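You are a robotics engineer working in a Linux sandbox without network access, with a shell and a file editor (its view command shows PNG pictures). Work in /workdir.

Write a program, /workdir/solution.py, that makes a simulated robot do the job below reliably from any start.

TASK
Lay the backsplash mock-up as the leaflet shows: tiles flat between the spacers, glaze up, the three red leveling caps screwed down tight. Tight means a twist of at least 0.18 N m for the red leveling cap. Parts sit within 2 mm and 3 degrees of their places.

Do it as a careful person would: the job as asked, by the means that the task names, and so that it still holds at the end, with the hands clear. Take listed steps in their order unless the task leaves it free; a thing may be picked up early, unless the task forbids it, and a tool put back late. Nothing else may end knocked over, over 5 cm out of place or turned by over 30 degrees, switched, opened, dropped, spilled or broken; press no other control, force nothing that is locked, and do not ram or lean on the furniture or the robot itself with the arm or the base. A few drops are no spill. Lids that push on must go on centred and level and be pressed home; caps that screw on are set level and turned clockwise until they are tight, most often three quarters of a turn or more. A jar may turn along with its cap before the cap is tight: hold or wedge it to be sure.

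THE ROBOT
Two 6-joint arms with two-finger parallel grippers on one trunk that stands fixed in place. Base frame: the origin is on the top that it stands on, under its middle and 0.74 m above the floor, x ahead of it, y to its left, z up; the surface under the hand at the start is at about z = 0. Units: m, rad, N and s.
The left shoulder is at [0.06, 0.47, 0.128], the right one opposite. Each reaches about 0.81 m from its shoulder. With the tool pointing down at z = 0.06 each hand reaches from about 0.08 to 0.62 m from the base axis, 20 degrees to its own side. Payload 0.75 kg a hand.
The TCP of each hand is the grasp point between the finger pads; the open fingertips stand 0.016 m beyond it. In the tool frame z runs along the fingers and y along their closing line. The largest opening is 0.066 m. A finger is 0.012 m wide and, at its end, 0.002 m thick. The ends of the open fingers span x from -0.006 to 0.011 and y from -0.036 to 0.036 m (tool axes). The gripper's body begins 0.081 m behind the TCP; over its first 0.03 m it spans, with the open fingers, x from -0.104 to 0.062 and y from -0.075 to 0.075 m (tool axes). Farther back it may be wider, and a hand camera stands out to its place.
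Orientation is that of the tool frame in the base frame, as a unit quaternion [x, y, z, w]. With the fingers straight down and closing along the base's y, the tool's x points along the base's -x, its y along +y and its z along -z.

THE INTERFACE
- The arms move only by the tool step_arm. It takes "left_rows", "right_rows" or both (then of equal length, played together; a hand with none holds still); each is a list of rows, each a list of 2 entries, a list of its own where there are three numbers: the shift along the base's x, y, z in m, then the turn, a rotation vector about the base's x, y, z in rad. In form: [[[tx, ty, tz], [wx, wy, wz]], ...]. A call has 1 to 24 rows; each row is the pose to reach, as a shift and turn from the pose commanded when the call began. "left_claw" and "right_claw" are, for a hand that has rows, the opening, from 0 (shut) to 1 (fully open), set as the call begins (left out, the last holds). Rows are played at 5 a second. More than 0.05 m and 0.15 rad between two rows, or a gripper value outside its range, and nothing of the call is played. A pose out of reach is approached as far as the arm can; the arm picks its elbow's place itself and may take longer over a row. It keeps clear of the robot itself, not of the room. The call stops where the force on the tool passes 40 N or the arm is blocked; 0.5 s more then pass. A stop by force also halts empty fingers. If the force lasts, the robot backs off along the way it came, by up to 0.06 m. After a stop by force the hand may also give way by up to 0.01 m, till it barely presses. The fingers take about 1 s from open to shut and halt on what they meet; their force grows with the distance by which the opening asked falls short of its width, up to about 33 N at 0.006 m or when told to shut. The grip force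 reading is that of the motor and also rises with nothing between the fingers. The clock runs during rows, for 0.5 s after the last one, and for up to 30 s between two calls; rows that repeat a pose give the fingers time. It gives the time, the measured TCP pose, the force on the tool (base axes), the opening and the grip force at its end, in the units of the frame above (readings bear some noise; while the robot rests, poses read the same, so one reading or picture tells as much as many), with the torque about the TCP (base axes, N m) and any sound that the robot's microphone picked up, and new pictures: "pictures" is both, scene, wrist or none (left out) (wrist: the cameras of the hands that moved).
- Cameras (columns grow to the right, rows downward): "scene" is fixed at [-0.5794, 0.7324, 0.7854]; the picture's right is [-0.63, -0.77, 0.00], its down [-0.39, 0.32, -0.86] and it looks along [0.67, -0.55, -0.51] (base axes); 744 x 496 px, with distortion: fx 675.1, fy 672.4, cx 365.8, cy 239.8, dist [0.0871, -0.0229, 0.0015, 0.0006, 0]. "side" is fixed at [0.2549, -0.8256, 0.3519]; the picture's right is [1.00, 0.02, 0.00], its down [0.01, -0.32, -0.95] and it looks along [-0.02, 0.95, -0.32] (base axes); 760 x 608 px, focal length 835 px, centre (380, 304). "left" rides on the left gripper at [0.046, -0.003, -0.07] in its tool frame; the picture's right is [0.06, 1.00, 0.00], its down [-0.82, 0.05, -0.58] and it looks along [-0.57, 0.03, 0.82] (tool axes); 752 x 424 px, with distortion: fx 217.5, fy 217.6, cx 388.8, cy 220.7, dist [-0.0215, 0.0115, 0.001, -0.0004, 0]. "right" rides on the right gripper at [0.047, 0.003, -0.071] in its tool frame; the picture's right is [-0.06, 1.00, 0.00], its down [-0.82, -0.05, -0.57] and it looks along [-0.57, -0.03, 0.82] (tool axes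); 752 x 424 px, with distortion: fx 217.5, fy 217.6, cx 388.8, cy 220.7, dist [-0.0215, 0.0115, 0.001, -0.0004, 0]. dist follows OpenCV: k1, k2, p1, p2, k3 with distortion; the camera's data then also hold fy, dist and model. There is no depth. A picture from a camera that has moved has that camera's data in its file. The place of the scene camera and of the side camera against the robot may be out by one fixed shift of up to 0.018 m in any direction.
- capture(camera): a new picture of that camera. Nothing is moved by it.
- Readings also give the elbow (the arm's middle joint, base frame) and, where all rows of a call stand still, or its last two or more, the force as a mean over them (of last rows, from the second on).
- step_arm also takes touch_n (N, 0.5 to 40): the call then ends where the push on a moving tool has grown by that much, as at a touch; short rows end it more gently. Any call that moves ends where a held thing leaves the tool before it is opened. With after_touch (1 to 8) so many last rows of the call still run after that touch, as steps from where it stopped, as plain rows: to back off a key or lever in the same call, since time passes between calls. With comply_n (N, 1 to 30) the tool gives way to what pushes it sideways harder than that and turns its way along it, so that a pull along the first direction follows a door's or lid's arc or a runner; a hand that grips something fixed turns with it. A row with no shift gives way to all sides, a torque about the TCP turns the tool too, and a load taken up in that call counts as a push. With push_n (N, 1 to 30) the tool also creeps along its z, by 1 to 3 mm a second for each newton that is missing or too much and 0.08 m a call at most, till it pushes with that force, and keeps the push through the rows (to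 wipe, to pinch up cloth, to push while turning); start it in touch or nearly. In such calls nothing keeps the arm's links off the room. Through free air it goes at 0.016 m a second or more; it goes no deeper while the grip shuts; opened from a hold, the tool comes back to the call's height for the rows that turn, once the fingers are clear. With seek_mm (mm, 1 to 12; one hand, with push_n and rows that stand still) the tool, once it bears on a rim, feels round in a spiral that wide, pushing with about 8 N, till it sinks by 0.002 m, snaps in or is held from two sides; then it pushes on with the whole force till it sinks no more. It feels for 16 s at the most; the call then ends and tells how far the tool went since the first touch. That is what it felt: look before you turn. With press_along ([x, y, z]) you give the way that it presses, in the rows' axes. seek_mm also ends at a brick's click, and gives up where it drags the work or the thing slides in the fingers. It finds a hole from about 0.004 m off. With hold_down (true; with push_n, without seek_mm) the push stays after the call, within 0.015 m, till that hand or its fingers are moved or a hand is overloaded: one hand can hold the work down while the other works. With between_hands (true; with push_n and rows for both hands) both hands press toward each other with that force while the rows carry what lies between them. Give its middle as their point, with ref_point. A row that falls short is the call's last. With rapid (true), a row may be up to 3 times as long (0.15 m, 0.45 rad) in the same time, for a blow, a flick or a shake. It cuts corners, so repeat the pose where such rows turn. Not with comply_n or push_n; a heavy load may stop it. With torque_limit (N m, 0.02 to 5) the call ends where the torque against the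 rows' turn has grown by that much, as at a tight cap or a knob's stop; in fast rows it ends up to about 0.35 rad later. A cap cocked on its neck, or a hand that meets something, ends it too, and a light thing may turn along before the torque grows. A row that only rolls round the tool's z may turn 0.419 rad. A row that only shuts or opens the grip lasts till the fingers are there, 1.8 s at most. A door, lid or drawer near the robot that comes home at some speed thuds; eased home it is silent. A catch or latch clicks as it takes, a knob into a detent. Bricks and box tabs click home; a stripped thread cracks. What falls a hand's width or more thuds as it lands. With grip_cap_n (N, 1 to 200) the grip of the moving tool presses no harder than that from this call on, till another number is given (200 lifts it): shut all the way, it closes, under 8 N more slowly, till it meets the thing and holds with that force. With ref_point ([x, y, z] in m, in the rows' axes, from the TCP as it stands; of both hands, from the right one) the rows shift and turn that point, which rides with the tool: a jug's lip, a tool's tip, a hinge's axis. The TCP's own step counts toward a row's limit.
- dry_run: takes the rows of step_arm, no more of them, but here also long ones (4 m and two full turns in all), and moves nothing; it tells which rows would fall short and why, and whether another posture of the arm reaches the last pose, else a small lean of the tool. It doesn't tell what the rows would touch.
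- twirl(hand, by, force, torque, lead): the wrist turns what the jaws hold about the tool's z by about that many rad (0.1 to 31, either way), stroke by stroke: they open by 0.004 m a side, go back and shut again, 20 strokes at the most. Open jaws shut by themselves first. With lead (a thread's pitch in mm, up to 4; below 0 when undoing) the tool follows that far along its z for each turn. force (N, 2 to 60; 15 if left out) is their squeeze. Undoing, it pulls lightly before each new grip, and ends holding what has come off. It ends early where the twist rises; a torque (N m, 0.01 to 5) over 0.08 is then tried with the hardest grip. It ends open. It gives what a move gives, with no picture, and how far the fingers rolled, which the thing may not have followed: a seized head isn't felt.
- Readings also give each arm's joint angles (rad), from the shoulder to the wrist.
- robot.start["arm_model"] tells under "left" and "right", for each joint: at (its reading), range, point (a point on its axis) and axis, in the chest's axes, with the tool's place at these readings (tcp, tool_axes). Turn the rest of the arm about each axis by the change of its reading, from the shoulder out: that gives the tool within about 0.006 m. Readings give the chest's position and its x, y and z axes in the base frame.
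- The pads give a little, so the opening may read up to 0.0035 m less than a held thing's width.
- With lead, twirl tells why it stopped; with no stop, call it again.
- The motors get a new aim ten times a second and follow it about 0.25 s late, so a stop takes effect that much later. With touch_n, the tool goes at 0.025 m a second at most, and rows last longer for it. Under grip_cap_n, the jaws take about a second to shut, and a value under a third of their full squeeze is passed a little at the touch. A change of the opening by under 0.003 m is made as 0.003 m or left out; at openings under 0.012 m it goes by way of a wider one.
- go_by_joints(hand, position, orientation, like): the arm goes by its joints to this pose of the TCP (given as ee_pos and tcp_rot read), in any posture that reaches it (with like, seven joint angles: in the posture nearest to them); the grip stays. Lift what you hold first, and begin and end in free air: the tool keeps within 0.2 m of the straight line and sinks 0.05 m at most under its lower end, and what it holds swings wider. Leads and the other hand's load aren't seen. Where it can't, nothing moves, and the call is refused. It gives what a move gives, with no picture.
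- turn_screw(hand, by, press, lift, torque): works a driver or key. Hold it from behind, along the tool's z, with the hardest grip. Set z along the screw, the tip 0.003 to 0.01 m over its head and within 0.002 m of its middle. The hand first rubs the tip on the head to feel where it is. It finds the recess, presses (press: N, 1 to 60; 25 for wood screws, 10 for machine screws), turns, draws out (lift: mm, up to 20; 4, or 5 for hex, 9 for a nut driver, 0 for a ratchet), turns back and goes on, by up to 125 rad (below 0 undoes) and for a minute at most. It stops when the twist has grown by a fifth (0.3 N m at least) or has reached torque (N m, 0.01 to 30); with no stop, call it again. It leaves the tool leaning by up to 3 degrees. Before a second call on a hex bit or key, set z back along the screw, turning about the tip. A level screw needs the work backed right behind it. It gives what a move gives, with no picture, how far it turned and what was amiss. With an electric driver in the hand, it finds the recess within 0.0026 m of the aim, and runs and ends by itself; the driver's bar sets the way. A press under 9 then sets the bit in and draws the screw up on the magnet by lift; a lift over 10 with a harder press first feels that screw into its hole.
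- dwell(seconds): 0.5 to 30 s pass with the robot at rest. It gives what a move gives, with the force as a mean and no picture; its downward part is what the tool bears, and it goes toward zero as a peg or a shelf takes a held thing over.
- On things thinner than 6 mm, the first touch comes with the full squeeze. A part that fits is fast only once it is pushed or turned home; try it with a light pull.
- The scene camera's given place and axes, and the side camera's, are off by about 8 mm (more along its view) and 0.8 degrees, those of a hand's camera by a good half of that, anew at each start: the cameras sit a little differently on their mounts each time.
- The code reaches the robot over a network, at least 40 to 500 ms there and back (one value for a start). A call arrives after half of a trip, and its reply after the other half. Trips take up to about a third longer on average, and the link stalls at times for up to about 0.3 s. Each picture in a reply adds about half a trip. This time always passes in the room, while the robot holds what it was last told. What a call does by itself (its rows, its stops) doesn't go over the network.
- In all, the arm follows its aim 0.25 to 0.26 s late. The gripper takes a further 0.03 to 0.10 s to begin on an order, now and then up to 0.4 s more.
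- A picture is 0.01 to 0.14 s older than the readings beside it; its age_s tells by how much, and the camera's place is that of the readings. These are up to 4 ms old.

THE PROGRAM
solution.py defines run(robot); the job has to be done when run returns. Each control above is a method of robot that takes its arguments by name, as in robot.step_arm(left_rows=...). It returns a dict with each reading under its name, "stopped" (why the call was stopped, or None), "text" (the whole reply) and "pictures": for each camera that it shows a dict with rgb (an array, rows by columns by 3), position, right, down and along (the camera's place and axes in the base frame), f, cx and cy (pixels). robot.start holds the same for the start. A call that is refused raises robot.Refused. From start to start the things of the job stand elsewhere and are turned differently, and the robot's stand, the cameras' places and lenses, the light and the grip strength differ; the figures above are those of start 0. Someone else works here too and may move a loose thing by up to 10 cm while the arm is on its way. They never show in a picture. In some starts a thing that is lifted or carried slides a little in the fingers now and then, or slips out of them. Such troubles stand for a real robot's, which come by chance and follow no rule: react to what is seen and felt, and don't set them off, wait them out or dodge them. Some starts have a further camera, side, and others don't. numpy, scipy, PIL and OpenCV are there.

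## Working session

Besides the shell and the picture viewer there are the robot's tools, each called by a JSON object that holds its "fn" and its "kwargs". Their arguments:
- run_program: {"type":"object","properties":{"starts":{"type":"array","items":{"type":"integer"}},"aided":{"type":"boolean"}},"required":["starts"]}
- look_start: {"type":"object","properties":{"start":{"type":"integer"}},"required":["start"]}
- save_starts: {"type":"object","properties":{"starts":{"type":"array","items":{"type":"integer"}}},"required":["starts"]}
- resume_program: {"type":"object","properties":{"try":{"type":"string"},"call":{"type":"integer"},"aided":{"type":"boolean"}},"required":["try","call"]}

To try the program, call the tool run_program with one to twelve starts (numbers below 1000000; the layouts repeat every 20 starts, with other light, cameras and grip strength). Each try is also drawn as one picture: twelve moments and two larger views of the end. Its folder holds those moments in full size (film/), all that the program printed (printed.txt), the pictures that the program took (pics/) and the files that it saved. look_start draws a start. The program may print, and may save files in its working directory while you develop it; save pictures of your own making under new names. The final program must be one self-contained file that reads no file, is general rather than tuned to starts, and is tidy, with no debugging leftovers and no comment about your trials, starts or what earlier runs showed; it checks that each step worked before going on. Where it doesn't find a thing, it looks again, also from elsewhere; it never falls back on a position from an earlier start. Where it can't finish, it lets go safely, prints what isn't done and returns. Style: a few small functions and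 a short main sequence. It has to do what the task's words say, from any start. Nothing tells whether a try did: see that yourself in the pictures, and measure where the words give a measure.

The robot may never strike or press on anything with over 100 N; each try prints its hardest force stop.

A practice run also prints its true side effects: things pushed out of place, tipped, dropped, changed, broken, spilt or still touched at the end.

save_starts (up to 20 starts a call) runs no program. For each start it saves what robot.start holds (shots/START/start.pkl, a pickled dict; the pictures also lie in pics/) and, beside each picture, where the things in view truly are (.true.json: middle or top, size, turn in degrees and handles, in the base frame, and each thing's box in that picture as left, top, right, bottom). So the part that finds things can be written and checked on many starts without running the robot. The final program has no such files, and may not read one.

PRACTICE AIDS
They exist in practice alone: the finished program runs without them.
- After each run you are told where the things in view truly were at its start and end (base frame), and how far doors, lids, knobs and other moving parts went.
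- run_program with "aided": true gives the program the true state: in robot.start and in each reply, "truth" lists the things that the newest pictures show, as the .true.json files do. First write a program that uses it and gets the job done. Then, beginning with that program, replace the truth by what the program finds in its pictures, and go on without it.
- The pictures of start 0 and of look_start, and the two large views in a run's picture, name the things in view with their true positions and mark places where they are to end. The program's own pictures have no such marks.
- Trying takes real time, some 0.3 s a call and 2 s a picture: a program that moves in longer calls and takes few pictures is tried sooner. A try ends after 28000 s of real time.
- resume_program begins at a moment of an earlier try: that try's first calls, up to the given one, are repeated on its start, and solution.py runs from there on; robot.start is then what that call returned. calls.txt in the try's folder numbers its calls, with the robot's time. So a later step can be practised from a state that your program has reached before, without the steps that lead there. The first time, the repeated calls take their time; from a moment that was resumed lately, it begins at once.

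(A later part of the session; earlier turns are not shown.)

```bash
cd /workdir && cat dev/p1.py
```

```text
"""Lay the backsplash mock-up: seven tiles between the spacers, then three leveling caps.

Lengths are in mm and angles in rad. Poses are 4 x 4 matrices. The board's frame lies on the
bed in the middle of the tile field, x along the rows and y away from the label. A tile's
frame lies in the middle of its glaze, a cap's in the middle of its top.
"""
import contextlib
import itertools
from collections import namedtuple

import cv2
import numpy as np
from numpy.linalg import inv, norm
from scipy.spatial.transform import Rotation

DEG = np.pi / 180

# Weights of red, green and blue that bring out a colour.
BRIGHT = np.array([1, 1, 1]) / 3
COOL = np.array([-0.8, -0.8, 1.6])
BLUE = np.array([0, 0.3, 0.7])
GREEN = np.array([-1.0, 1.0, 0])
RED = np.array([1.0, -0.6, -0.4])

Kind = namedtuple("Kind", "name length width height colour")
WHITE = Kind("white tile", 99, 48, 10, BLUE)
ACCENT = Kind("green accent tile", 99, 48, 10, GREEN)
HALF = Kind("green half tile", 48, 48, 10, GREEN)
CAP = Kind("leveling cap", 37, 37, 33, RED)

TIP = 16.0  # from the TCP to the fingertips
BED_Z = 30.0  # the bed's height in the base frame
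BACKER = 12.0  # the grey board's thickness
RIM = 5.0  # the height of spacers and trim over the bed
STRAP_TOP = 34.0  # the height of the threaded straps over the bed
STRAPS = [(0, 25.5), (-51, -25.5), (51, -25.5)]
# Rectangles on the bed, as middle x, middle y, half length in x, half length in y.
SPACERS = ([(x, y, 10.8, 1) for x in (-84.2, -25.1, 25.1, 84.2) for y in (-25.5, 25.5)]
           + [(x, y, 1, 13.8) for x, y in ((0, 51), (0, -51), (51, 0), (-51, 0))])
TRIM = [(0, 77.3, 101.3, 1.75), (0, -77.3, 101.3, 1.75), (103, 0, 1.75, 75.6), (-103, 0, 1.75, 75.6)]
OUTLINE = (0, -4.75, 140, 110)
LABEL = (0, -99.2, 75.3, 8.05)


# ---------------------------------------------------------------- poses

def pose(turn=(0, 0, 0), shift=(0, 0, 0)):
    matrix = np.eye(4)
    matrix[:3, :3] = cv2.Rodrigues(np.array(turn, float))[0]
    matrix[:3, 3] = shift
    return matrix


def flat(x=0, y=0, z=0, yaw=0):
    return pose((0, 0, yaw), (x, y, z))


def moved(frame, points):
    return np.asarray(points, float) @ frame[:3, :3].T + frame[:3, 3]


def turn_of(frame):
    return Rotation.from_matrix(frame[:3, :3]).as_rotvec()


def yaw_of(frame):
    return np.arctan2(frame[1, 0], frame[0, 0])


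def wrap(angle, period=2 * np.pi):
    return (angle + period / 2) % period - period / 2


# ---------------------------------------------------------------- pictures

class View:
    """A hand camera's picture, with the camera's pose and a mask of what the fingers leave free."""

    def __init__(self, picture, camera=np.eye(4)):
        self.rgb = cv2.GaussianBlur(picture["rgb"].astype(np.float32), (0, 0), 0.6)
        self.focal = np.array([picture["f"], picture.get("fy", picture["f"])])
        self.centre = np.array([picture["cx"], picture["cy"]])
        self.dist = picture.get("dist", np.zeros(5))
        self.camera = camera
        self.free = np.pad(np.ones(np.array(self.rgb.shape[:2]) - 6, np.float32), 3)

    def eye(self, frame):
        """The camera's place in a frame."""
        return moved(inv(frame), self.camera[:3, 3])

    def pixels(self, points):
        """Pixels of points in the camera's frame."""
        xy = np.clip(points[..., :2] / np.maximum(points[..., 2:], 1), -3, 3)
        x, y, r = xy[..., 0], xy[..., 1], (xy ** 2).sum(-1)
        k1, k2, p1, p2, k3 = self.dist
        gain = 1 + r * (k1 + r * (k2 + r * k3))
        bent = np.stack([x * gain + 2 * p1 * x * y + p2 * (r + 2 * x * x),
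                         y * gain + 2 * p2 * x * y + p1 * (r + 2 * y * y)], -1)
        return bent * self.focal + self.centre

    def project(self, frame, points):
        """Pixels of points that are given in a frame, or in each of several."""
        frame = inv(self.camera) @ frame
        return self.pixels(points @ frame[..., :3, :3].swapaxes(-1, -2) + frame[..., None, :3, 3])

    def sample(self, pixels):
        """Colours at a grid of pixels, and whether they are in free view."""
        grid = pixels.astype(np.float32)
        return (cv2.remap(self.rgb, grid, None, cv2.INTER_CUBIC, borderMode=cv2.BORDER_REPLICATE),
                cv2.remap(self.free, grid, None, cv2.INTER_NEAREST))

    def plan(self, frame, half, step):
        """The picture as laid on the x-y plane of a frame, out to +-half."""
        x, y = np.meshgrid(np.arange(-half, half + 1, step), np.arange(-half, half + 1, step))
        return self.sample(self.project(frame, np.stack([x, y, 0 * x], -1)))

    def hide_fingers(self, mount, opening):
        """Mask the part of the picture that the fingers cover."""
        rows, columns = self.free.shape
        for side in (-1, 1):
            corners = np.array([(-18, 3, -26), (-2, -1.2, 16.5), (9.5, -1.2, 16.5), (9.5, 3, 16.5), (17, 17.5, -16)])
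            rim = self.pixels(moved(inv(mount), (corners + (0, opening / 2, 0)) * (1, side, 1)))
            edge = columns * (side > 0)
            around = [(edge, rim[-1, 1] - 14), (edge, rows), (rim[0, 0], rows)]
            cv2.fillPoly(self.free, [np.vstack([rim, around]).astype(np.int32)], 0)


# ---------------------------------------------------------------- edge models
# An edge model has a row for each point: place, tangent, outward way, the colour that is
# stronger inside the edge than outside it, and how much any other change of colour counts.

def line(start, end, outward, colour, spacing=2.5, lenience=0):
    """The edge points along a straight edge, short of its ends."""
    start, end = np.array(start, float), np.array(end, float)
    length = norm(end - start)
    margin = min(0.08, 8 / length)
    share = np.linspace(margin, 1 - margin, max(2, int(length / spacing)))[:, None]
    rest = np.r_[(end - start) / length, outward, colour, lenience]
    return np.c_[start + share * (end - start), np.tile(rest, (len(share), 1))]


def sides(box, z, eye):
    """For each side of a level rectangle: its ends, its outward way, and whether it faces the eye."""
    x, y, a, b = box
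    for nx, ny in ((1, 0), (-1, 0), (0, 1), (0, -1)):
        middle, half = np.array([x + nx * a, y + ny * b, z]), np.array([abs(ny) * a, abs(nx) * b, 0])
        yield middle - half, middle + half, (nx, ny, 0), (eye - middle) @ (nx, ny, 0) > 0


def placed(frame, edges):
    turn = frame[:3, :3].T
    return np.c_[moved(frame, edges[:, :3]), edges[:, 3:6] @ turn, edges[:, 6:9] @ turn, edges[:, 9:]]


def unhidden(edges, eye, things):
    """The edge points that none of the things, given as (kind, frame), hides from the eye."""
    for kind, frame in things:
        half = np.array([kind.length, kind.width, kind.height]) / 2
        inside = inv(frame @ flat(z=-half[2]))
        start = moved(inside, eye)
        way = moved(inside, edges[:, :3]) - start + 1e-9
        bounds = (np.array([-half - 1, half + (1, 1, -0.5)])[:, None] - start) / way
        enter, leave = bounds.min(0).max(1), bounds.max(0).min(1)
        edges = edges[(enter > leave) | (enter > 1)]
    return edges


def finger_edges(opening):
    """The outlines of the two dark fingers, in the tool's frame."""
    edges = []
    for side in (-1, 1):
        def at(x, y, z):
            return x, side * (opening / 2 + y), z
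        edges += [line(at(0, -0.2, TIP), at(7.5, -0.2, TIP), (0, -side, 0), -BRIGHT, 0.7),
                  line(at(-1.04, -0.2, TIP), at(-16.83, 4.25, -26), (0, -side, 0), -BRIGHT, 1.7),
                  line(at(8.45, 2.41, TIP), at(15.11, 17.57, -18), (1, 0, 0), -BRIGHT, 1.5)]
    return np.vstack(edges)


def tile_edges(kind, eye, lifted, lenient):
    """The edges of a tile's glaze. A lifted tile also shows its lower edges."""
    glossy = kind.colour is GREEN
    inset = 0.15 if glossy else 0.25
    edges = []
    for start, end, outward, facing in sides((0, 0, kind.length / 2 - inset, kind.width / 2 - inset), -0.3, eye):
        lenience = (lenient or glossy and not facing) / 2
        edges.append(line(start, end, outward, kind.colour + (glossy and facing) * BRIGHT / 2, 1.5, lenience))
        if lifted and (eye - start) @ outward > 12:
            edges.append(line(start - (0, 0, 9.4), end - (0, 0, 9.4), outward, kind.colour, 1.5, lenience))
    return np.vstack(edges)


def cap_edges(eye):
    """The hole in a cap's top, and the rim of its foot where the top does not hide it."""
    angle = np.arange(0, 360, 6) * DEG
    outward = np.c_[np.cos(angle), np.sin(angle), 0 * angle]
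    tangent = np.c_[-np.sin(angle), np.cos(angle), 0 * angle]
    hole = np.c_[outward * 5, tangent, outward, np.tile((-1, 0, 0, 0), (len(angle), 1))]
    rim = outward * 19.05
    rim[:, 2] = np.where(((eye - rim) * outward).sum(1) > 0, -33, -28)
    on_top = rim + (eye - rim) * np.linspace(0, 1, 12)[:, None, None] * (-rim[:, 2:] / (eye[2] - rim[:, 2:]))
    seen = norm(on_top[..., :2], axis=-1).min(0) > 15.5
    return np.vstack([hole[::2], np.c_[rim, tangent, outward, np.tile((*RED, 0), (len(angle), 1))][seen]])


def part_edges(kind, eye, lifted=False, lenient=False):
    return cap_edges(eye) if kind is CAP else tile_edges(kind, eye, lifted, lenient)


def board_edges(eye, fine=True):
    """The label, the grey board's outline, and the spacers and trim with those of their dark sides that show."""
    edges = [line(a, b, out, -COOL, 3) for a, b, out, _ in sides(LABEL, 0, eye)]
    for a, b, out, facing in sides(OUTLINE, 0, eye):
        grey_side = np.array([0, 0, BACKER * facing])
        edges.append(line(a - grey_side, b - grey_side, out, COOL, 3))
        if (eye - a) @ out > 10:
            edges.append(line(a, b, out, BRIGHT, 3))
    for box in (SPACERS + TRIM) * fine:
        for a, b, out, facing in sides(box, 0, eye):
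            top, shows = np.array([0, 0, RIM + 0.3]), (eye - a) @ out > norm(eye - (a + b) / 2) ** 2 / 600
            if norm(b - a) > 10 and (shows or not facing):
                edges.append(line(a + top, b + top, out, BRIGHT, 2 if box in SPACERS and not facing else 3))
                edges += [line(a, b, out, -BRIGHT, 3)] * int(shows)
    return np.vstack(edges)


# ---------------------------------------------------------------- fitting

def measure(view, edges, frame, reach):
    """Look across each edge point for the edge: its pixel, normal and strength, and whether it is in view."""
    here = view.project(frame, edges[:, :3])
    tangent = view.project(frame, edges[:, :3] + 0.1 * edges[:, 3:6]) - here
    normal = tangent[:, ::-1] * (1, -1) / (norm(tangent, axis=1, keepdims=True) + 1e-12)
    normal *= np.sign(((view.project(frame, edges[:, :3] + 0.1 * edges[:, 6:9]) - here) * normal).sum(1))[:, None]
    steps = np.arange(-reach - 1, reach + 1.1, 0.5)
    colours, free = view.sample(here[:, None] + steps[:, None] * normal[:, None])
    change = (colours[:, :-2] - colours[:, 2:]) * free[:, 1:-1, None]
    slope = np.einsum("nsc,nc->ns", change, edges[:, 9:12]).clip(0)
    slope += (reach <= 2) * edges[:, 12:] * norm(change, axis=2)
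    before, middle, after, steps = slope[:, :-2], slope[:, 1:-1], slope[:, 2:], steps[2:-2]
    peaks = np.where((middle >= before) & (middle > after), middle, 0)
    best = np.arange(len(edges)), (peaks * np.exp(-0.7 * (steps / reach) ** 2)).argmax(1)
    bend = np.minimum(before[best] - 2 * middle[best] + after[best], -1e-6)
    offset = steps[best[1]] + np.clip(0.25 * (before[best] - after[best]) / bend, -0.5, 0.5)
    return here + offset[:, None] * normal, normal, peaks[best], free[:, len(steps) // 2 + 2] > 0


# A fitted frame, how many edge points it lays on edges, their share of those in view, and their contrast.
Fit = namedtuple("Fit", "frame hits share contrast")


def fit(shots, start, doubt, reaches, prior=None):
    """Fit a frame to (view, edges) pairs; doubt holds it near the prior."""
    frame, prior = start, start if prior is None else prior
    nudges = np.array([np.eye(4)] + [pose(d[:3], d[3:]) for d in np.diag([1e-5] * 3 + [1e-3] * 3)])
    for reach in reaches:
        found = [measure(view, edges, frame, reach) for view, edges in shots]
        target, normal, strength, free = map(np.concatenate, zip(*found))
        trust = np.clip((strength - 3) / 6, 0, 1) * free
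        for _ in range(4):
            pixels = np.hstack([view.project(frame @ nudges, edges[:, :3]) for view, edges in shots])
            misses = ((pixels - target) * normal).sum(-1)
            slopes = (misses[1:] - misses[0]).T / ([1e-5] * 3 + [1e-3] * 3)
            weight = trust / (1 + (misses[0] / (reach / 4)) ** 2) / (reach / 2) ** 2
            off = inv(prior) @ frame
            pull = slopes.T @ (weight * misses[0]) + np.r_[turn_of(off), off[:3, 3]] / np.square(doubt)
            step = np.linalg.solve(slopes.T * weight @ slopes + np.diag(np.power(doubt, -2.0)), -pull)
            frame = frame @ pose(step[:3], step[3:])
    hits, count = trust * (abs(misses[0]) < 0.8), max(1, free.sum())
    return Fit(frame, hits.sum(), hits.sum() / count, (hits @ np.sqrt(strength) / count) ** 2)


def best_of(fits):
    return max(fits, key=lambda result: result.hits)


def spread(tilt, yaw, across, height):
    """The doubt about a pose, from degrees of tilt and yaw and from mm across and in height."""
    return np.array([tilt * DEG, tilt * DEG, yaw * DEG, across, across, height], float)


def likely_shifts(view, edges, frame, shifts, count):
    """Those of the shifts of a frame that lay its edges best on the picture's."""
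    normal = measure(view, edges, frame, 1)[1]
    pixels = view.project(frame, edges[:, :3] + shifts[:, None])
    (inner, free), (outer, _) = view.sample(pixels - 2 * normal), view.sample(pixels + 2 * normal)
    score = (np.clip(np.einsum("knc,nc->kn", inner - outer, edges[:, 9:12]), -20, 40) * free).sum(1)
    return [frame @ pose(shift=shift) for shift in shifts[np.argsort(-score)[:count]]]


def grid(*axes):
    return np.array(list(itertools.product(*axes)), float)


def fit_mount(shots, nominal):
    """The camera's true pose on the hand, from the fingers' outlines in (view, opening) pairs."""
    shots = [(view, finger_edges(opening)) for view, opening in shots]
    steps = np.arange(-16, 17, 2)
    starts = likely_shifts(*shots[0], inv(nominal), grid(steps, steps, steps), 6)
    fits = [fit(shots, start, spread(0.6, 0.6, 8, 8), (5, 3, 2, 1.5, 1.5), inv(nominal)) for start in starts]
    return best_of(fits)._replace(frame=inv(best_of(fits).frame))


def fit_board(view, guess, laid, others, doubt):
    """The board's pose near a guess. Laid parts are given in its frame, others in the base's."""
    eye = view.eye(guess)
    others = [(kind, inv(guess) @ frame) for kind, frame in others]
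    edges = [unhidden(board_edges(eye), eye, laid + others)]
    for kind, frame in laid:
        outline = placed(frame, part_edges(kind, view.eye(guess @ frame)))[::3]
        edges.append(unhidden(outline, eye, others + [part for part in laid if part[0] is CAP and kind is not CAP]))
    shots = [(view, np.vstack(edges))]
    coarse = [(view, unhidden(board_edges(eye, False), eye, laid + others))]
    steps = np.linspace(-2, 2, 17) * doubt[3]
    starts = [guess, fit(coarse, guess, doubt, (16, 12, 8, 5, 3)).frame]
    starts += distinct(likely_shifts(*shots[0], guess, grid(steps, steps, (-doubt[5], 0, doubt[5])), 60), 2.5)[:3]
    best = best_of(fit(shots, start, doubt, (6, 4, 3, 2, 1.5), guess) for start in starts)
    starts = [best.frame @ flat(*shift) for shift in ((3, 0), (-3, 0), (0, 3), (0, -3))]
    return best_of([best] + [fit(shots, start, doubt, (3, 3, 2, 1.5), guess) for start in starts if best.share < 0.8])


def fit_part(views, kind, guess, doubt, lifted=False, lenient=False):
    """A tile's or a cap's pose near a guess; lenient, where anything may lie behind or beside it."""
    shots = [(view, part_edges(kind, view.eye(guess), lifted, lenient)) for view in views]
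    steps = np.linspace(-2, 2, 11)
    shifts = grid(steps * doubt[3], steps * doubt[4], steps[1::2] * doubt[5])
    starts = [guess] + [start for shot in shots for start in likely_shifts(*shot, guess, shifts, 2)]
    near = fit(shots, guess, doubt, (2, 2, 2, 1.5))
    fits = [fit(shots, start, doubt, (6, 4, 3, 2, 1.5), guess) for start in starts]
    if lenient:
        return best_of(fits) if best_of(fits).hits > near.hits * (1.12 if lifted else 1) else near
    sharpest = max(result.contrast for result in [near] + fits)
    return best_of(result for result in [near] + fits if result.contrast >= 0.85 * sharpest)


# ---------------------------------------------------------------- searching

def search_board(view, around):
    """A rough pose of the board: a grey rectangle with a yellow label, on warm wood."""
    half, step = 320, 4
    colours, free = view.plan(flat(*around, BED_Z), half, step)
    warmth = np.log((colours[..., :2].clip(0).mean(-1) + 10) / (colours[..., 2].clip(0) + 10))
    level = np.percentile(warmth[free > 0], (10, 75)).mean()
    grey = (np.clip((level - warmth) / 0.08, -1, 1) * free).astype(np.float32)
    x, y = np.meshgrid(*[np.arange(-200, 201, step)] * 2)
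    best = (-np.inf,)
    for yaw in np.arange(0, 360, 3) * DEG:
        along, across = x * np.cos(yaw) + y * np.sin(yaw), y * np.cos(yaw) - x * np.sin(yaw)

        def within(box, margin=0):
            return 1.0 * (abs(along - box[0]) < box[2] + margin) * (abs(across - box[1]) < box[3] + margin)
        pattern = 2 * within(OUTLINE) - within(OUTLINE, 14) - 0.7 * within(OUTLINE, -30) - 2 * within(LABEL)
        _, score, _, (column, row) = cv2.minMaxLoc(cv2.filter2D(grey, -1, pattern, borderType=cv2.BORDER_CONSTANT))
        best = max(best, (score, column * step - half, row * step - half, yaw))
    return flat(around[0] + best[1], around[1] + best[2], BED_Z, best[3])


def search_tiles(view, kind, around, z, half=220):
    """Rough poses of rectangles of a tile's size and colour that stand out on all four sides."""
    step, found = 2, []
    a, b = kind.length // 2 // step, kind.width // 2 // step
    for yaw in np.arange(0, 90 if kind is HALF else 180, 5) * DEG:
        frame = flat(*around, z, yaw)
        colours, free = view.plan(frame, half, step)
        tone = (colours @ kind.colour).astype(np.float32)
        contrast = []
        for axis, reach, length in ((1, a, b), (0, b, a)):
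            window = (1, 2 * length - 5) if axis else (2 * length - 5, 1)
            seen = np.roll(free, 2, axis) * np.roll(free, -2, axis)
            rise = np.clip(np.roll(tone, -2, axis) - np.roll(tone, 2, axis), -50, 50) * seen
            rise = cv2.blur(rise, window) / np.maximum(cv2.blur(seen, window), 0.5)
            contrast += [np.roll(rise, reach, axis), -np.roll(rise, -reach, axis)]
        score = np.min(contrast, 0) + 0.3 * np.mean(contrast, 0)
        peaks = (score == cv2.dilate(score, np.ones((15, 15)))) & (np.min(contrast, 0) > 8)
        for row, column in np.argwhere(peaks):
            found.append((score[row, column], frame @ flat(column * step - half, row * step - half)))
    return distinct([frame for _, frame in sorted(found, key=lambda item: -item[0])])


def search_caps(view, around, z, half=220):
    """Rough poses of caps: dark holes in red tops."""
    colours, free = view.plan(flat(*around, z), half, 1)
    red, rest = colours[..., 0], colours[..., 1:].mean(-1)
    ring = cv2.circle(np.zeros((23, 23), np.float32), (11, 11), 9, 1, 1)
    all_red = cv2.filter2D(((red > 1.45 * rest + 10) & (free > 0)).astype(np.float32), -1, ring / ring.sum())
    dark = 1 - cv2.blur(red, (5, 5)) / (cv2.filter2D(red, -1, ring / ring.sum()) + 1)
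    score = (dark * (all_red > 0.9)).astype(np.float32)
    rows, columns = np.nonzero((score == cv2.dilate(score, np.ones((21, 21)))) & (score > 0.35))
    order = np.argsort(-score[rows, columns])
    return distinct([flat(around[0] + columns[i] - half, around[1] + rows[i] - half, z) for i in order])


def distinct(frames, apart=25):
    """The frames without those that lie near an earlier one."""
    kept = []
    for frame in frames:
        if all(norm((frame - other)[:2, 3]) > apart for other in kept):
            kept.append(frame)
    return kept
```

```bash
cd /workdir && cat dev/p2.py
```

```text
# ---------------------------------------------------------------- the hands

DOWN = np.diag([-1.0, 1, -1, 1])
WEIGHT = np.array([1, 1, 0.6, 70, 70, 80])  # how much each shift and turn counts in a miss
FINGERTIP = np.array([3.7, 0, TIP])
FULL_OPENING = 66.0
EASY_STRETCH, FULL_STRETCH = 575, 600  # from the shoulder to the wrist


class Trouble(Exception):
    """A step that did not work."""


def above(frame, height):
    return flat(z=height) @ frame


def levelled(frame):
    return flat(*frame[:3, 3], yaw_of(frame))


def gap(target, frame):
    """Shift and turn, in the base's axes, from a frame to a target."""
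    return np.r_[(target - frame)[:3, 3], turn_of(target @ inv(frame))]


def solve(matrix, vector):
    return np.linalg.lstsq(matrix, vector, rcond=None)[0]


def camera_of(picture):
    axes = Rotation.from_matrix(np.array([picture[axis] for axis in ("right", "down", "along")]).T)
    return pose(axes.as_rotvec(), np.array(picture["position"]) * 1000)


class Hand:
    """One arm: its readings, what its camera has shown of their errors, and its moves."""

    def __init__(self, robot, side):
        self.robot, self.side = robot, side
        self.update(robot.start)
        self.model = robot.start["arm_model"][side]
        self.shoulder = np.array(self.model["point"][0][:2]) * 1000
        self.lean, self.heading, self.drop, self.lag = np.zeros(3), 0.0, 0.0, np.zeros(6)
        self.mount = self.nominal_mount = inv(self.reading) @ camera_of(robot.start["pictures"][side])
        self.aim = self.reading[:3, :3]
        self.board = self.load = self.sighting = None
        self.baseline = 43.0 ** 2

    def update(self, state):
        self.state = state
        self.reading = pose(Rotation.from_quat(self.read("tcp_rot")).as_rotvec(), self.read("ee_pos") * 1000)

    def read(self, name):
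        return np.array(self.state[f"{self.side}_{name}"])

    @property
    def opening(self):
        return float(self.read("opening")) * 1000

    @property
    def twist(self):
        """The torque with which the wrist turns clockwise, in N m."""
        return -self.read("moment") @ self.reading[:3, 2]

    @property
    def pose(self):
        """The reading, corrected for the errors of lean, heading and height seen so far."""
        frame = self.reading.copy()
        frame[:3, :3] = self.leaning(frame) @ frame[:3, :3]
        return above(frame, -self.drop)

    @property
    def slack(self):
        """How far friction holds each joint back from its command; at the shoulder it grows with the reach."""
        return np.array([2.5, 5 + norm(self.reading[:2, 3] - self.shoulder) / 50, 7, 2, 3, 2]) / 1000

    def leaning(self, frame):
        """The turn from a read orientation to the true one; the lean swings round with the arm."""
        return (flat(yaw=self.heading) @ pose(moved(flat(yaw=self.bearing(frame)), self.lean)))[:3, :3]

    def carried(self):
        """The held part, if any, as a list of (kind, frame)."""
        return [(self.load.kind, self.pose @ self.load.hold)] if self.load else []

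    def bearing(self, frame):
        """The direction from the shoulder to a pose."""
        return np.arctan2(*(frame[:2, 3] - self.shoulder)[::-1])

    def roll(self, frame):
        """The wrist's roll for a tool pose: 0 with the camera toward the shoulder."""
        return wrap(yaw_of(frame @ DOWN) - self.heading - self.bearing(frame))

    def stretch(self, frame):
        """How far the wrist is from the shoulder at a tool pose."""
        wrist = frame[:3, 3] - 200 * self.leaning(frame).T @ frame[:3, 2]
        return norm(wrist - (*self.shoulder, 128 - self.drop))

    def leaned(self, frame):
        """A tool pose, leaned about the fingertips as far as the arm's length asks for."""
        tip, axis = moved(frame, FINGERTIP), moved(flat(yaw=self.bearing(frame)), (0, -DEG, 0))
        for _ in range(20):
            if self.stretch(frame) > EASY_STRETCH:
                frame = pose(axis, tip) @ pose(shift=-tip) @ frame
        return frame

    def drawn_in(self, frame):
        """A tool pose, shifted toward the shoulder as far as the arm's length asks for."""
        while self.stretch(frame) > FULL_STRETCH - 5:
            frame = flat(*moved(flat(yaw=self.bearing(frame)), (-1, 0, 0))) @ frame
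        return frame

    def jacobian(self):
        """The tool's shift and turn for a turn of each joint."""
        frame, columns, angles = np.eye(4), [], self.read("joint angles") - self.model["at"]
        for axis, point, angle in zip(self.model["axis"], np.array(self.model["point"]) * 1000, angles):
            if any(axis):
                columns.append((frame[:3, :3] @ axis, moved(frame, point)))
                frame = frame @ pose(np.multiply(axis, angle), point) @ pose(shift=-point)
        tcp = moved(frame, np.array(self.model["tcp"]) * 1000)
        return np.array([np.r_[np.cross(axis, tcp - point), axis] for axis, point in columns]).T

    def play(self, rows, opening=None, **options):
        """Play rows of shift and turn, and keep track of how far friction holds each joint back."""
        rows, before, first = np.array(rows, float), self.reading, self.jacobian()
        orders = {f"{self.side}_rows": [[list(row[:3] / 1000), list(row[3:])] for row in rows]}
        if opening is not None:
            orders[f"{self.side}_claw"] = opening / FULL_OPENING
        self.update(self.robot.step_arm(**orders, **options))
        last, stopped = self.jacobian(), self.state["stopped"]
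        if norm(rows[-1] * WEIGHT) > 45:
            for share, step in zip(np.linspace(0, 1, len(rows)), np.diff(rows, axis=0, prepend=0)):
                self.lag = np.clip(self.lag + solve(first + share * (last - first), step), -self.slack, self.slack)
        else:
            missed = np.r_[rows[-1, :3] - gap(self.reading, before)[:3],
                           gap(pose(rows[-1, 3:]) @ before, self.reading)[3:]]
            self.lag = np.clip(solve(last, first @ self.lag + missed), -self.slack, self.slack)
        self.aim = pose(rows[-1, 3:])[:3, :3] @ self.aim
        if stopped:
            self.note_new_aim()
        return stopped

    def note_new_aim(self):
        """The command has been set to the reading, and the shoulder and the elbow have sagged."""
        self.aim, self.lag = self.reading[:3, :3], self.slack * (0, 1, 1, 0, 0, 0)

    def travel(self, target, pace=40, **options):
        """Go straight to a pose, rolling the wrist the way that its range allows."""
        start = self.pose
        spin = self.roll(target) - self.roll(start) + wrap(self.bearing(target) - self.bearing(start))
        shift, tilt = (target - start)[:3, 3], turn_of(target @ inv(flat(yaw=spin) @ start))
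        count = int(1.25 * max(norm(shift) / pace, (abs(spin) + norm(tilt)) / 0.145)) + 1
        share = np.linspace(0, 1, count + 1)
        share -= np.sin(2 * np.pi * share) / (8 * np.pi)
        turns = [pose(tilt * part) @ flat(yaw=spin * part) for part in share]
        for first in range(0, count, 18):
            rows = [np.r_[shift * (share[i] - share[first]), turn_of(turns[i] @ turns[first].T)]
                    for i in range(first + 1, min(first + 18, count) + 1)]
            if self.play(rows, **options):
                raise Trouble(f"the {self.side} arm was stopped: {self.state['stopped']}")

    def nudge(self, step, pace=8):
        """Make a small step, taking up each joint's slack in the way that it has to turn."""
        jacobian = self.jacobian()
        joints = solve(jacobian, step)
        needed = abs(joints) * norm(jacobian * np.array([1, 1, 1, 50, 50, 50])[:, None], axis=0) > 0.4
        slack = jacobian @ ((np.sign(joints) * self.slack - self.lag) * needed)
        count = int(max(norm(step[:3]) / pace, norm(step[3:]) / 0.06)) + 1
        return self.play([slack + step * min(1, (i + 1) / count) for i in range(count + 1)])

    def settle(self, target, within=1.0, tries=6):
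        """Nudge the tool till it is at a pose or is blocked; tells the miss that is left, in mm."""
        step = np.zeros(6)
        for attempt in range(tries + 1):
            last, step = step, gap(target, self.pose)
            error = step * WEIGHT
            miss = max(norm(error[:2]), abs(error[2]), norm(error[3:]))
            no_nearer = miss > within + 2 and step[:3] @ last[:3] > 0.7 * last[:3] @ last[:3]
            blocked = no_nearer and attempt > (1 if step[2] < -2 else 3)
            if miss < within * (1 + 0.1 * attempt) or attempt == tries or blocked or self.nudge(step):
                return miss

    def reach(self, target, within=2.0, pace=40):
        """Go to a pose in free air, or as near to it as the arm's length allows."""
        target = self.drawn_in(target)
        if norm(gap(target, self.pose) / (1, 1, 1, 0.005, 0.005, 0.005)) > 30:
            self.travel(target, pace)
        return self.settle(target, within)

    def rise(self, z):
        """Lift the tool to a height, if it is lower."""
        if self.pose[2, 3] < z - 5:
            self.nudge(gap(self.drawn_in(above(self.pose, z - self.pose[2, 3])), self.pose), pace=14)

    def renew_aim(self):
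        """Command the pose that is read, so that the commanded axis of the tool is known exactly."""
        self.note_new_aim()
        position, orientation, angles = (list(self.read(name)) for name in ("ee_pos", "tcp_rot", "joint angles"))
        self.update(self.robot.go_by_joints(hand=self.side, position=position, orientation=orientation, like=angles))

    def spin(self, angle, pace, lead=0, **options):
        """Roll the wrist alone, clockwise as seen from above, sinking by a thread's lead."""
        calls = int(abs(angle) / pace / 22) + 1
        parts = np.linspace(0, angle / calls, int(abs(angle) / calls / pace) + 2)[1:]
        rows = np.outer(parts, np.r_[0, 0, -lead / (2 * np.pi), self.aim[:, 2]])
        return any(self.play(rows, **options) for _ in range(calls))

    def jaws(self, opening, **options):
        self.play(np.zeros((3, 6)), opening, **options)

    def look(self):
        self.play(np.zeros((1, 6)), pictures="wrist")
        view = View(self.state["pictures"][self.side], self.pose @ self.mount)
        view.hide_fingers(self.mount, self.opening)
        return view

    def calibrate(self):
        """Find how the camera sits on the hand, from the fingers at two openings."""
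        shots = []
        for opening in (30, FULL_OPENING):
            self.play(np.zeros((5, 6)), opening, pictures="wrist")
            shots.insert(0, (View(self.state["pictures"][self.side]), self.opening))
        result = fit_mount(shots, self.nominal_mount)
        if result.share > 0.8:
            self.mount = result.frame
        return result.share > 0.8

    def note_heading(self, board):
        """Correct the hand's heading by the way it has come since the last look, as read and as seen."""
        last, self.sighting = self.sighting, np.array([self.pose, inv(board) @ self.pose])[:, :2, 3] @ (1, 1j)
        if last is not None:
            read, seen = self.sighting - last
            error = np.clip(wrap(np.angle(read) - np.angle(seen) - yaw_of(board)), -0.25, 0.25)
            self.baseline += abs(read) ** 2
            self.heading += error * abs(read) ** 2 / self.baseline
            say('heading', self.side, '%.0f mm %.1f -> %.1f' % (abs(read), error / DEG, self.heading / DEG))

    def note_board(self, view, board):
        """Take over the board's pose, and correct the hand's lean and height, since the board lies level."""
        seen = inv(view.camera) @ board
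        tilt = moved(flat(yaw=-self.heading - self.bearing(self.reading)), np.cross(board[:3, 2], (0, 0, 1)))
        self.note_heading(board)
        self.lean += tilt
        self.drop += (self.pose @ self.mount @ seen)[2, 3] - BED_Z
        view.camera = self.pose @ self.mount
        self.board = levelled(view.camera @ seen)

    def park(self):
        """Wait high up on the hand's own side."""
        self.rise(140)
        self.travel(flat(280, np.sign(self.shoulder[1]) * 295, 230) @ DOWN, 48)
```

```bash
cd /workdir && sed -n 1,330p dev/p3.py
```

```text
# ---------------------------------------------------------------- choosing grips and places

# A held part: its kind, its pose in the tool's frame, and where it was taken.
Load = namedtuple("Load", "kind hold origin")
CARRY_Z = 88  # the height of a carried part's bottom


def grip_on(kind):
    """The tool's pose in a part's frame. Long tiles are held off their middle, clear of the straps."""
    along, depth = (0, 16) if kind is CAP else (3.7, 7) if kind is HALF else (-22, 7)
    return flat(along, 0, TIP - depth) @ DOWN


def turns_of(kind):
    """The turns that leave a part looking the same."""
    count = 12 if kind is CAP else 4 if kind is HALF else 2
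    return [flat(yaw=2 * np.pi * i / count) for i in range(count)]


def top_points(kind, frame, step=4):
    """Points all over the top of a part."""
    points = grid(*(np.linspace(-size / 2, size / 2, size // step + 1) for size in (kind.length, kind.width)), [0])
    return moved(frame, points[norm(points, axis=1) < 14] if kind is CAP else points)


def obstacles(board, laid, others=()):
    """Points on top of the straps, the board's rim, the laid parts and other things, in the base frame."""
    straps = [(x + dx, y, STRAP_TOP) for x, y in STRAPS for dx in (-4.5, 0, 4.5)]
    outline = np.vstack([np.linspace(start, end, 60) for start, end, _, _ in sides(OUTLINE, 0, 0)])
    parts = [(kind, board @ frame) for kind, frame in laid] + list(others)
    return np.vstack([moved(board, straps), moved(board, outline)] + [top_points(kind, frame) for kind, frame in parts])


def clearance(tool, opening, points):
    """How far the fingers stay from those of the points that are above their tips."""
    x, y, z = moved(inv(tool), points).T
    up = TIP - z
    beside = np.maximum(-1 - 0.38 * up - x, x - 8.5 - 0.2 * up)
    outside = abs(y) - opening / 2 - 2.5 - 0.45 * up
    return np.min(np.maximum(beside, outside)[up > -0.5], initial=99)


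def awkwardness(hand, tool, opening=FULL_OPENING, points=np.zeros((0, 3))):
    """A cost for a tool pose; from 100 on the hand cannot use it."""
    stretch, roll = hand.stretch(above(tool, 25)), abs(hand.roll(tool))
    room = clearance(tool, opening, points)
    housing = moved(tool, [(-104, 75, -90), (-104, -75, -90)])[:, 0].max()
    return (100 * (stretch > FULL_STRETCH) + 100 * (roll > 160 * DEG) + 100 * (room < 1)
            + max(0, stretch - 500) / 5 + roll + 3 * np.clip(8 - room, 0, 8) + np.clip(housing - 470, 0, 80) / 3)


def best_turn(hand, kind, frame, opening=FULL_OPENING, points=np.zeros((0, 3))):
    """The turn of a part that suits the hand best, and its cost."""
    costs = [awkwardness(hand, frame @ turn @ grip_on(kind), opening, points) for turn in turns_of(kind)]
    return turns_of(kind)[int(np.argmin(costs))], min(costs)


def grasp(hand, kind, frame, points):
    """A part's pose, turned to suit the hand, and the tool's pose in it; None where the fingers have no room."""
    for shallower in (0, 3.5):
        turn, cost = best_turn(hand, kind, above(frame, shallower), FULL_OPENING, points)
        if cost < 100:
            return frame @ turn, above(grip_on(kind), shallower)
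    return None


def resting_height(kind, spot, laid):
    """The height at which a part lies level and steady at a spot of the field, or None."""
    spans = [np.arange(-size / 2 - 3, size / 2 + 3.1, 1.5) for size in (kind.length, kind.width)]
    points = moved(spot, grid(*spans, [0]))
    supports = [(box, RIM) for box in SPACERS + TRIM] + [((x, y, 10, 7), 99) for x, y in STRAPS]
    supports += [((*frame[:2, 3], other.length / 2, other.width / 2), frame[2, 3]) for other, frame in laid]
    heights = np.max([height * (abs(points[:, :2] - box[:2]) <= box[2:]).all(1) for box, height in supports], 0)
    local = moved(inv(spot), points)[:, :2]
    under = (abs(local) < (kind.length / 2 - 3, kind.width / 2 - 3)).all(1)
    if kind is CAP:
        under = norm(local, axis=1) < 16
    bearing = local[under & (heights == heights.max())].astype(np.float32)
    steady = len(bearing) > 2 and cv2.pointPolygonTest(cv2.convexHull(bearing), (0, 0), True) > 8
    return heights.max() if steady and heights.max() <= WHITE.height else None


def relay_spot(hands, kind, laid):
    """A place on the board, in its frame, where one hand can leave a part for the other."""
    points, choices = [obstacles(hand.board, laid) for hand in hands], []
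    spots = [flat(*spot) for spot in grid(range(-96, 97, 8), range(-68, 69, 8), [10 + kind.height], (0, np.pi / 2))]
    for spot in sorted(spots, key=lambda spot: max(hand.stretch(hand.board @ spot @ DOWN) for hand in hands)):
        height = resting_height(kind, spot, laid) if len(choices) < 12 else None
        if height is not None:
            spot[2, 3] = height + kind.height
            cost = max(best_turn(hand, kind, hand.board @ spot, FULL_OPENING + 6, tops)[1]
                       for hand, tops in zip(hands, points))
            choices += [(cost, spot)] * int(cost < 100)
    if not choices:
        raise Trouble(f"there is no place to pass the {kind.name} from hand to hand")
    return min(choices, key=lambda choice: choice[0])[1]


# ---------------------------------------------------------------- finding things

def has_colour(view, kind, frame):
    """Whether the face of a part at this pose has the part's colour; a white one outshines what is around it."""
    colours, free = view.sample(view.project(frame, 0.8 * top_points(kind, np.eye(4))[None]))
    if free.mean() < 0.5:
        return False
    red, green, blue = colours[free > 0].T
    if kind is not WHITE:
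        return np.mean(red > 1.4 * green) > 0.5 if kind is CAP else np.mean(green > 1.15 * red) > 0.3
    bright_sides = 0
    for start, end, outward, _ in sides((0, 0, kind.length / 2, kind.width / 2), 0, 0):
        bands = np.linspace(start, end, 12)[1:-1] + np.outer((-6, 10), outward)[:, None]
        inner, outer = view.sample(view.project(frame, bands))[0][..., 2]
        bright_sides += np.mean(inner > 1.15 * outer) > 0.5
    around = view.rgb[view.free > 0] + 10
    wood = np.percentile(around[:, 0] / around[:, 2], 75)
    neutral = np.mean(green > 1.15 * red) < 0.15 and np.median((red + 10) / (blue + 10)) < 0.87 * wood
    return bright_sides >= 3 and neutral


def parts_in(view, kind, around, z, known):
    """The parts of a kind that a picture shows at about a height, apart from those in line with known ones."""
    eye, top, found = view.camera[:3, 3], z + kind.height, []
    for guess in (search_caps(view, around, top) if kind is CAP else search_tiles(view, kind, around, top))[:8]:
        sights = [frame[:3, 3] - eye for frame in known + found]
        if all(norm(np.cross(guess[:3, 3] - eye, sight)) > 16 * norm(sight) for sight in sights):
            frame, hits, share, _ = fit_part([view], kind, guess, spread(1.5, 3, 4, 6))
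            if share > 0.8 and hits > 30 and abs(frame[2, 3] - top) < 14 and has_colour(view, kind, frame):
                found.append(frame)
    return distinct(found)


def find_board(hand, laid):
    """Look for the board from above it, from one place after another."""
    hand.rise(140)
    side, hand.sighting = np.sign(hand.shoulder[1]), None
    for x, y, z, yaw in ((260, 20, 230, 0), (310, 50, 220, 0), (200, 0, 240, 0), (300, 90, 230, -1.3)):
        hand.travel(flat(x, side * y, z, side * yaw) @ DOWN, 48)
        if hand.mount is hand.nominal_mount and not hand.calibrate():
            continue
        view = hand.look()
        rough = search_board(view, (320, 0))
        fits = [fit_board(view, guess, laid, hand.carried(), spread(4, 3, 8, 12))
                for guess in (rough, rough @ flat(0, 2 * OUTLINE[1], 0, np.pi))]
        worse, best = sorted(fits, key=lambda result: result.hits)
        if best.share > 0.55 and best.hits > max(250, 1.08 * worse.hits):
            return hand.note_board(view, best.frame)
    raise Trouble("the board is not to be seen")


def survey(hands, laid):
    """Let each hand find the board, and look at it once more from farther to its side."""
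    for hand in hands[::-1]:
        make_way(hands, hand)
        find_board(hand, laid)
        hand.travel(flat(y=100 * np.sign(hand.shoulder[1])) @ hand.pose, 48)
        check_board(hand, hand.look(), laid, [])


def is_over_board(hand, frame):
    return (abs((inv(hand.board) @ frame)[:2, 3] - OUTLINE[:2]) < OUTLINE[2:]).all()


def find_parts(hands, setter, kind, laid, board_first):
    """Look from one place after another for loose parts; yields the hand, the part's pose and the things near it."""
    home, away = hands if kind.length > HALF.length else hands[::-1]
    carrier = [(home, x, y) for x, y in ((280, 295), (350, 260), (210, 330), (300, 400))]
    board = [(setter, 270, 50), (home, 240, 150), (hands[setter is hands[0]], 270, 50)]
    for hand, x, y in (board + carrier if board_first else carrier + board) + [(away, 240, 150), (away, 280, 280)]:
        make_way(hands, hand)
        around = (x + 50, y * np.sign(hand.shoulder[1]))
        hand.rise(140)
        hand.travel(flat(x, around[1], 230) @ DOWN, 48)
        view = hand.look()
        known = [hand.board @ frame for other, frame in laid if other.colour is kind.colour]
        for z in (BED_Z + 6, 5) if y < 200 else (14, BED_Z + 6, 2):
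            found = parts_in(view, kind, around, z, known)
            for frame in sorted(found, key=lambda frame: abs(frame[1, 3])):
                if is_over_board(hand, frame) == (z > BED_Z) and (y > 200 or abs(frame[1, 3]) < 220):
                    others = [(other, near) for other in (HALF, CAP) if kind in (HALF, CAP) and other is not kind
                              for near in parts_in(view, other, around, z, [])]
                    yield hand, frame, others + [(kind, near) for near in found if near is not frame]


def make_way(hands, worker):
    """Get the other hand out of the middle."""
    for hand in hands:
        if hand is not worker and abs(hand.pose[1, 3]) < 280:
            hand.park()


def holds(hand):
    """Whether the opening fits the part that the hand should hold."""
    return hand.load and ((20 < hand.opening < 31) if hand.load.kind is CAP else (44 < hand.opening < 51))


def check_hold(hand, view):
    """Measure how the part sits in the fingers; it may have slid or swung between them."""
    kind, hold, origin = hand.load
    if not holds(hand):
        raise Trouble(f"the {kind.name} is not in the fingers")
    near, far = (fit_part([view], kind, hand.pose @ hold, doubt, True, True) for doubt in (
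        np.array([2 * DEG, 3 * DEG, 1.5 * DEG, 2, 0.7, 1.5]), np.array([2 * DEG, 8 * DEG, 1.5 * DEG, 5, 0.7, 3])))
    best = far if far.hits > 1.25 * near.hits else near
    if best.share < 0.4:
        raise Trouble(f"the {kind.name} has slipped in the fingers")
    hand.load = Load(kind, inv(hand.pose) @ best.frame, origin)
    say('hold', six(inv(hand.load.hold @ grip_on(kind))), hand.opening, 'FAR' * (best is far))


def check_board(hand, view, laid, others):
    """Measure the board's pose again; tells whether it still is about where it was."""
    best = fit_board(view, hand.board, laid, others, spread(1.5, 1.5, 4, 4))
    if best.share < 0.8:
        wide = fit_board(view, hand.board, laid, others, spread(2, 3, 10, 5))
        best = wide if wide.hits > 1.03 * best.hits else best
    if best.share > 0.5 and best.hits > 35 and norm((best.frame - hand.board)[:2, 3]) < 25:
        hand.note_board(view, best.frame)
        return True
    return False


# ---------------------------------------------------------------- handling parts

def pick(hand, kind, frame, grip):
    """Take a part off its place and lift it."""
    say('pick', hand.side, kind.name, grip[2, 3] - grip_on(kind)[2, 3])
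    for height, doubt in ((70, spread(2, 2, 6, 4)), (22, spread(1.5, 1.5, 2, 2))):
        hand.reach(frame @ above(grip, height), 2 if height < 50 else 4)
        if kind is CAP and height > 50:
            hand.renew_aim()
        result = fit_part([hand.look()], kind, frame, doubt)
        if result.share < 0.6:
            raise Trouble(f"the {kind.name} is not where it was seen")
        frame = result.frame
    hand.settle(frame @ above(grip, 10), 2)
    hand.settle(frame @ grip)
    miss = gap(frame @ grip, hand.pose)
    say('miss', miss[:3])
    if miss[2] < -3 or norm(miss[:2]) > 5:
        raise Trouble(f"the fingers do not get down beside the {kind.name}")
    hold = inv(hand.pose) @ frame
    hold[1, 3] = 0
    hand.load = Load(kind, hold, frame)
    hand.jaws(0)
    hand.rise(hand.pose[2, 3] + 14)
    check_hold(hand, hand.look())
    hand.rise(CARRY_Z + kind.height + grip[2, 3])
    if hand.state["stopped"] or not holds(hand):
        raise Trouble(f"the {kind.name} does not come up with the hand")


def tool_for(hand, place):
    """The tool pose that puts the held part at a place given in the board's frame."""
    return hand.board @ place @ inv(hand.load.hold)


def held_place(hand):
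    """Where the held part is, in the board's frame."""
    return inv(hand.board) @ hand.pose @ hand.load.hold


def hover(hand, place, low, laid):
    """Bring the held part over a place and down till its bottom is so low over the bed, looking twice."""
    for bottom in (CARRY_Z - BED_Z, low):
        raised = above(place, bottom + hand.load.kind.height - place[2, 3])
        hand.reach(tool_for(hand, raised), 2 if bottom == low else 4, 30)
        view = hand.look()
        check_hold(hand, view)
        if not check_board(hand, view, laid, hand.carried()):
            raise Trouble("the board is not where it was")


def lower(hand, place, within=1.0, tries=6):
    """Bring the held part to a place, which has to be free."""
    miss = hand.settle(tool_for(hand, place), within, tries)
    say('lower', miss, six(held_place(hand)))
    if miss > 4:
        raise Trouble(f"the {hand.load.kind.name} does not get down to its place")


def release(hand):
    """Let go with little room to the sides, and open fully only above the straps."""
    hand.jaws(min(FULL_OPENING, hand.opening + 8))
    hand.load = None
    hand.rise(hand.pose[2, 3] + 38)
    hand.jaws(FULL_OPENING)


def pass_on(hands, giver, laid):
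    """Leave the held part on the board and take it up with the other hand."""
    kind, taker = giver.load.kind, hands[giver is hands[0]]
    spot = relay_spot(hands, kind, laid)
    say('relay', six(spot))
    place = spot @ best_turn(giver, kind, giver.board @ spot, FULL_OPENING, obstacles(giver.board, laid))[0]
    hover(giver, place, spot[2, 3] - kind.height + 12, laid)
    lower(giver, above(place, 2), 1.3)
    release(giver)
    giver.park()
    turn = best_turn(taker, kind, taker.board @ spot, FULL_OPENING, obstacles(taker.board, laid))[0]
    taker.reach(above(taker.board @ spot @ turn @ grip_on(kind), 75), 4)
    check_board(taker, taker.look(), laid, [(kind, taker.board @ spot)])
    pick(taker, kind, taker.board @ spot @ turn, grip_on(kind))
    return taker


def look_at_slot(hand, kind, slot, laid):
    """A picture of a part at its slot, with the camera's pose in the slot's frame."""
    view = hand.look()
    if not check_board(hand, view, laid, [(kind, hand.board @ slot)]):
        raise Trouble("the board is not where it was")
    view.camera = inv(hand.board @ slot) @ view.camera
    truth_on_board(view, kind.name[-4:], slot)
    return view


def misfit(kind, views):
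    """A part's pose in the frame of its slot, or None if it is not there."""
    doubt = spread(1, 1, 1, 4) if kind is CAP else spread(4, 1.5, 2.5, 2)
    best = best_of(fit_part(views, kind, flat(z=up), doubt, lenient=True) for up in (0, 4))
    if kind is not CAP:
        seated = fit_part(views, kind, flat(), spread(0.05, 0.5, 0.5, 0.15), lenient=True)
        say('free', six(best.frame), '%.2f' % best.share, 'tight', six(seated.frame), '%.2f' % seated.share)
        if seated.hits > 0.88 * best.hits and abs(seated.frame[:2, 3]).max() < 1.4:
            best = seated
    say('misfit', six(best.frame), '%.2f' % best.share)
    return best.frame if best.share > 0.55 else None
```

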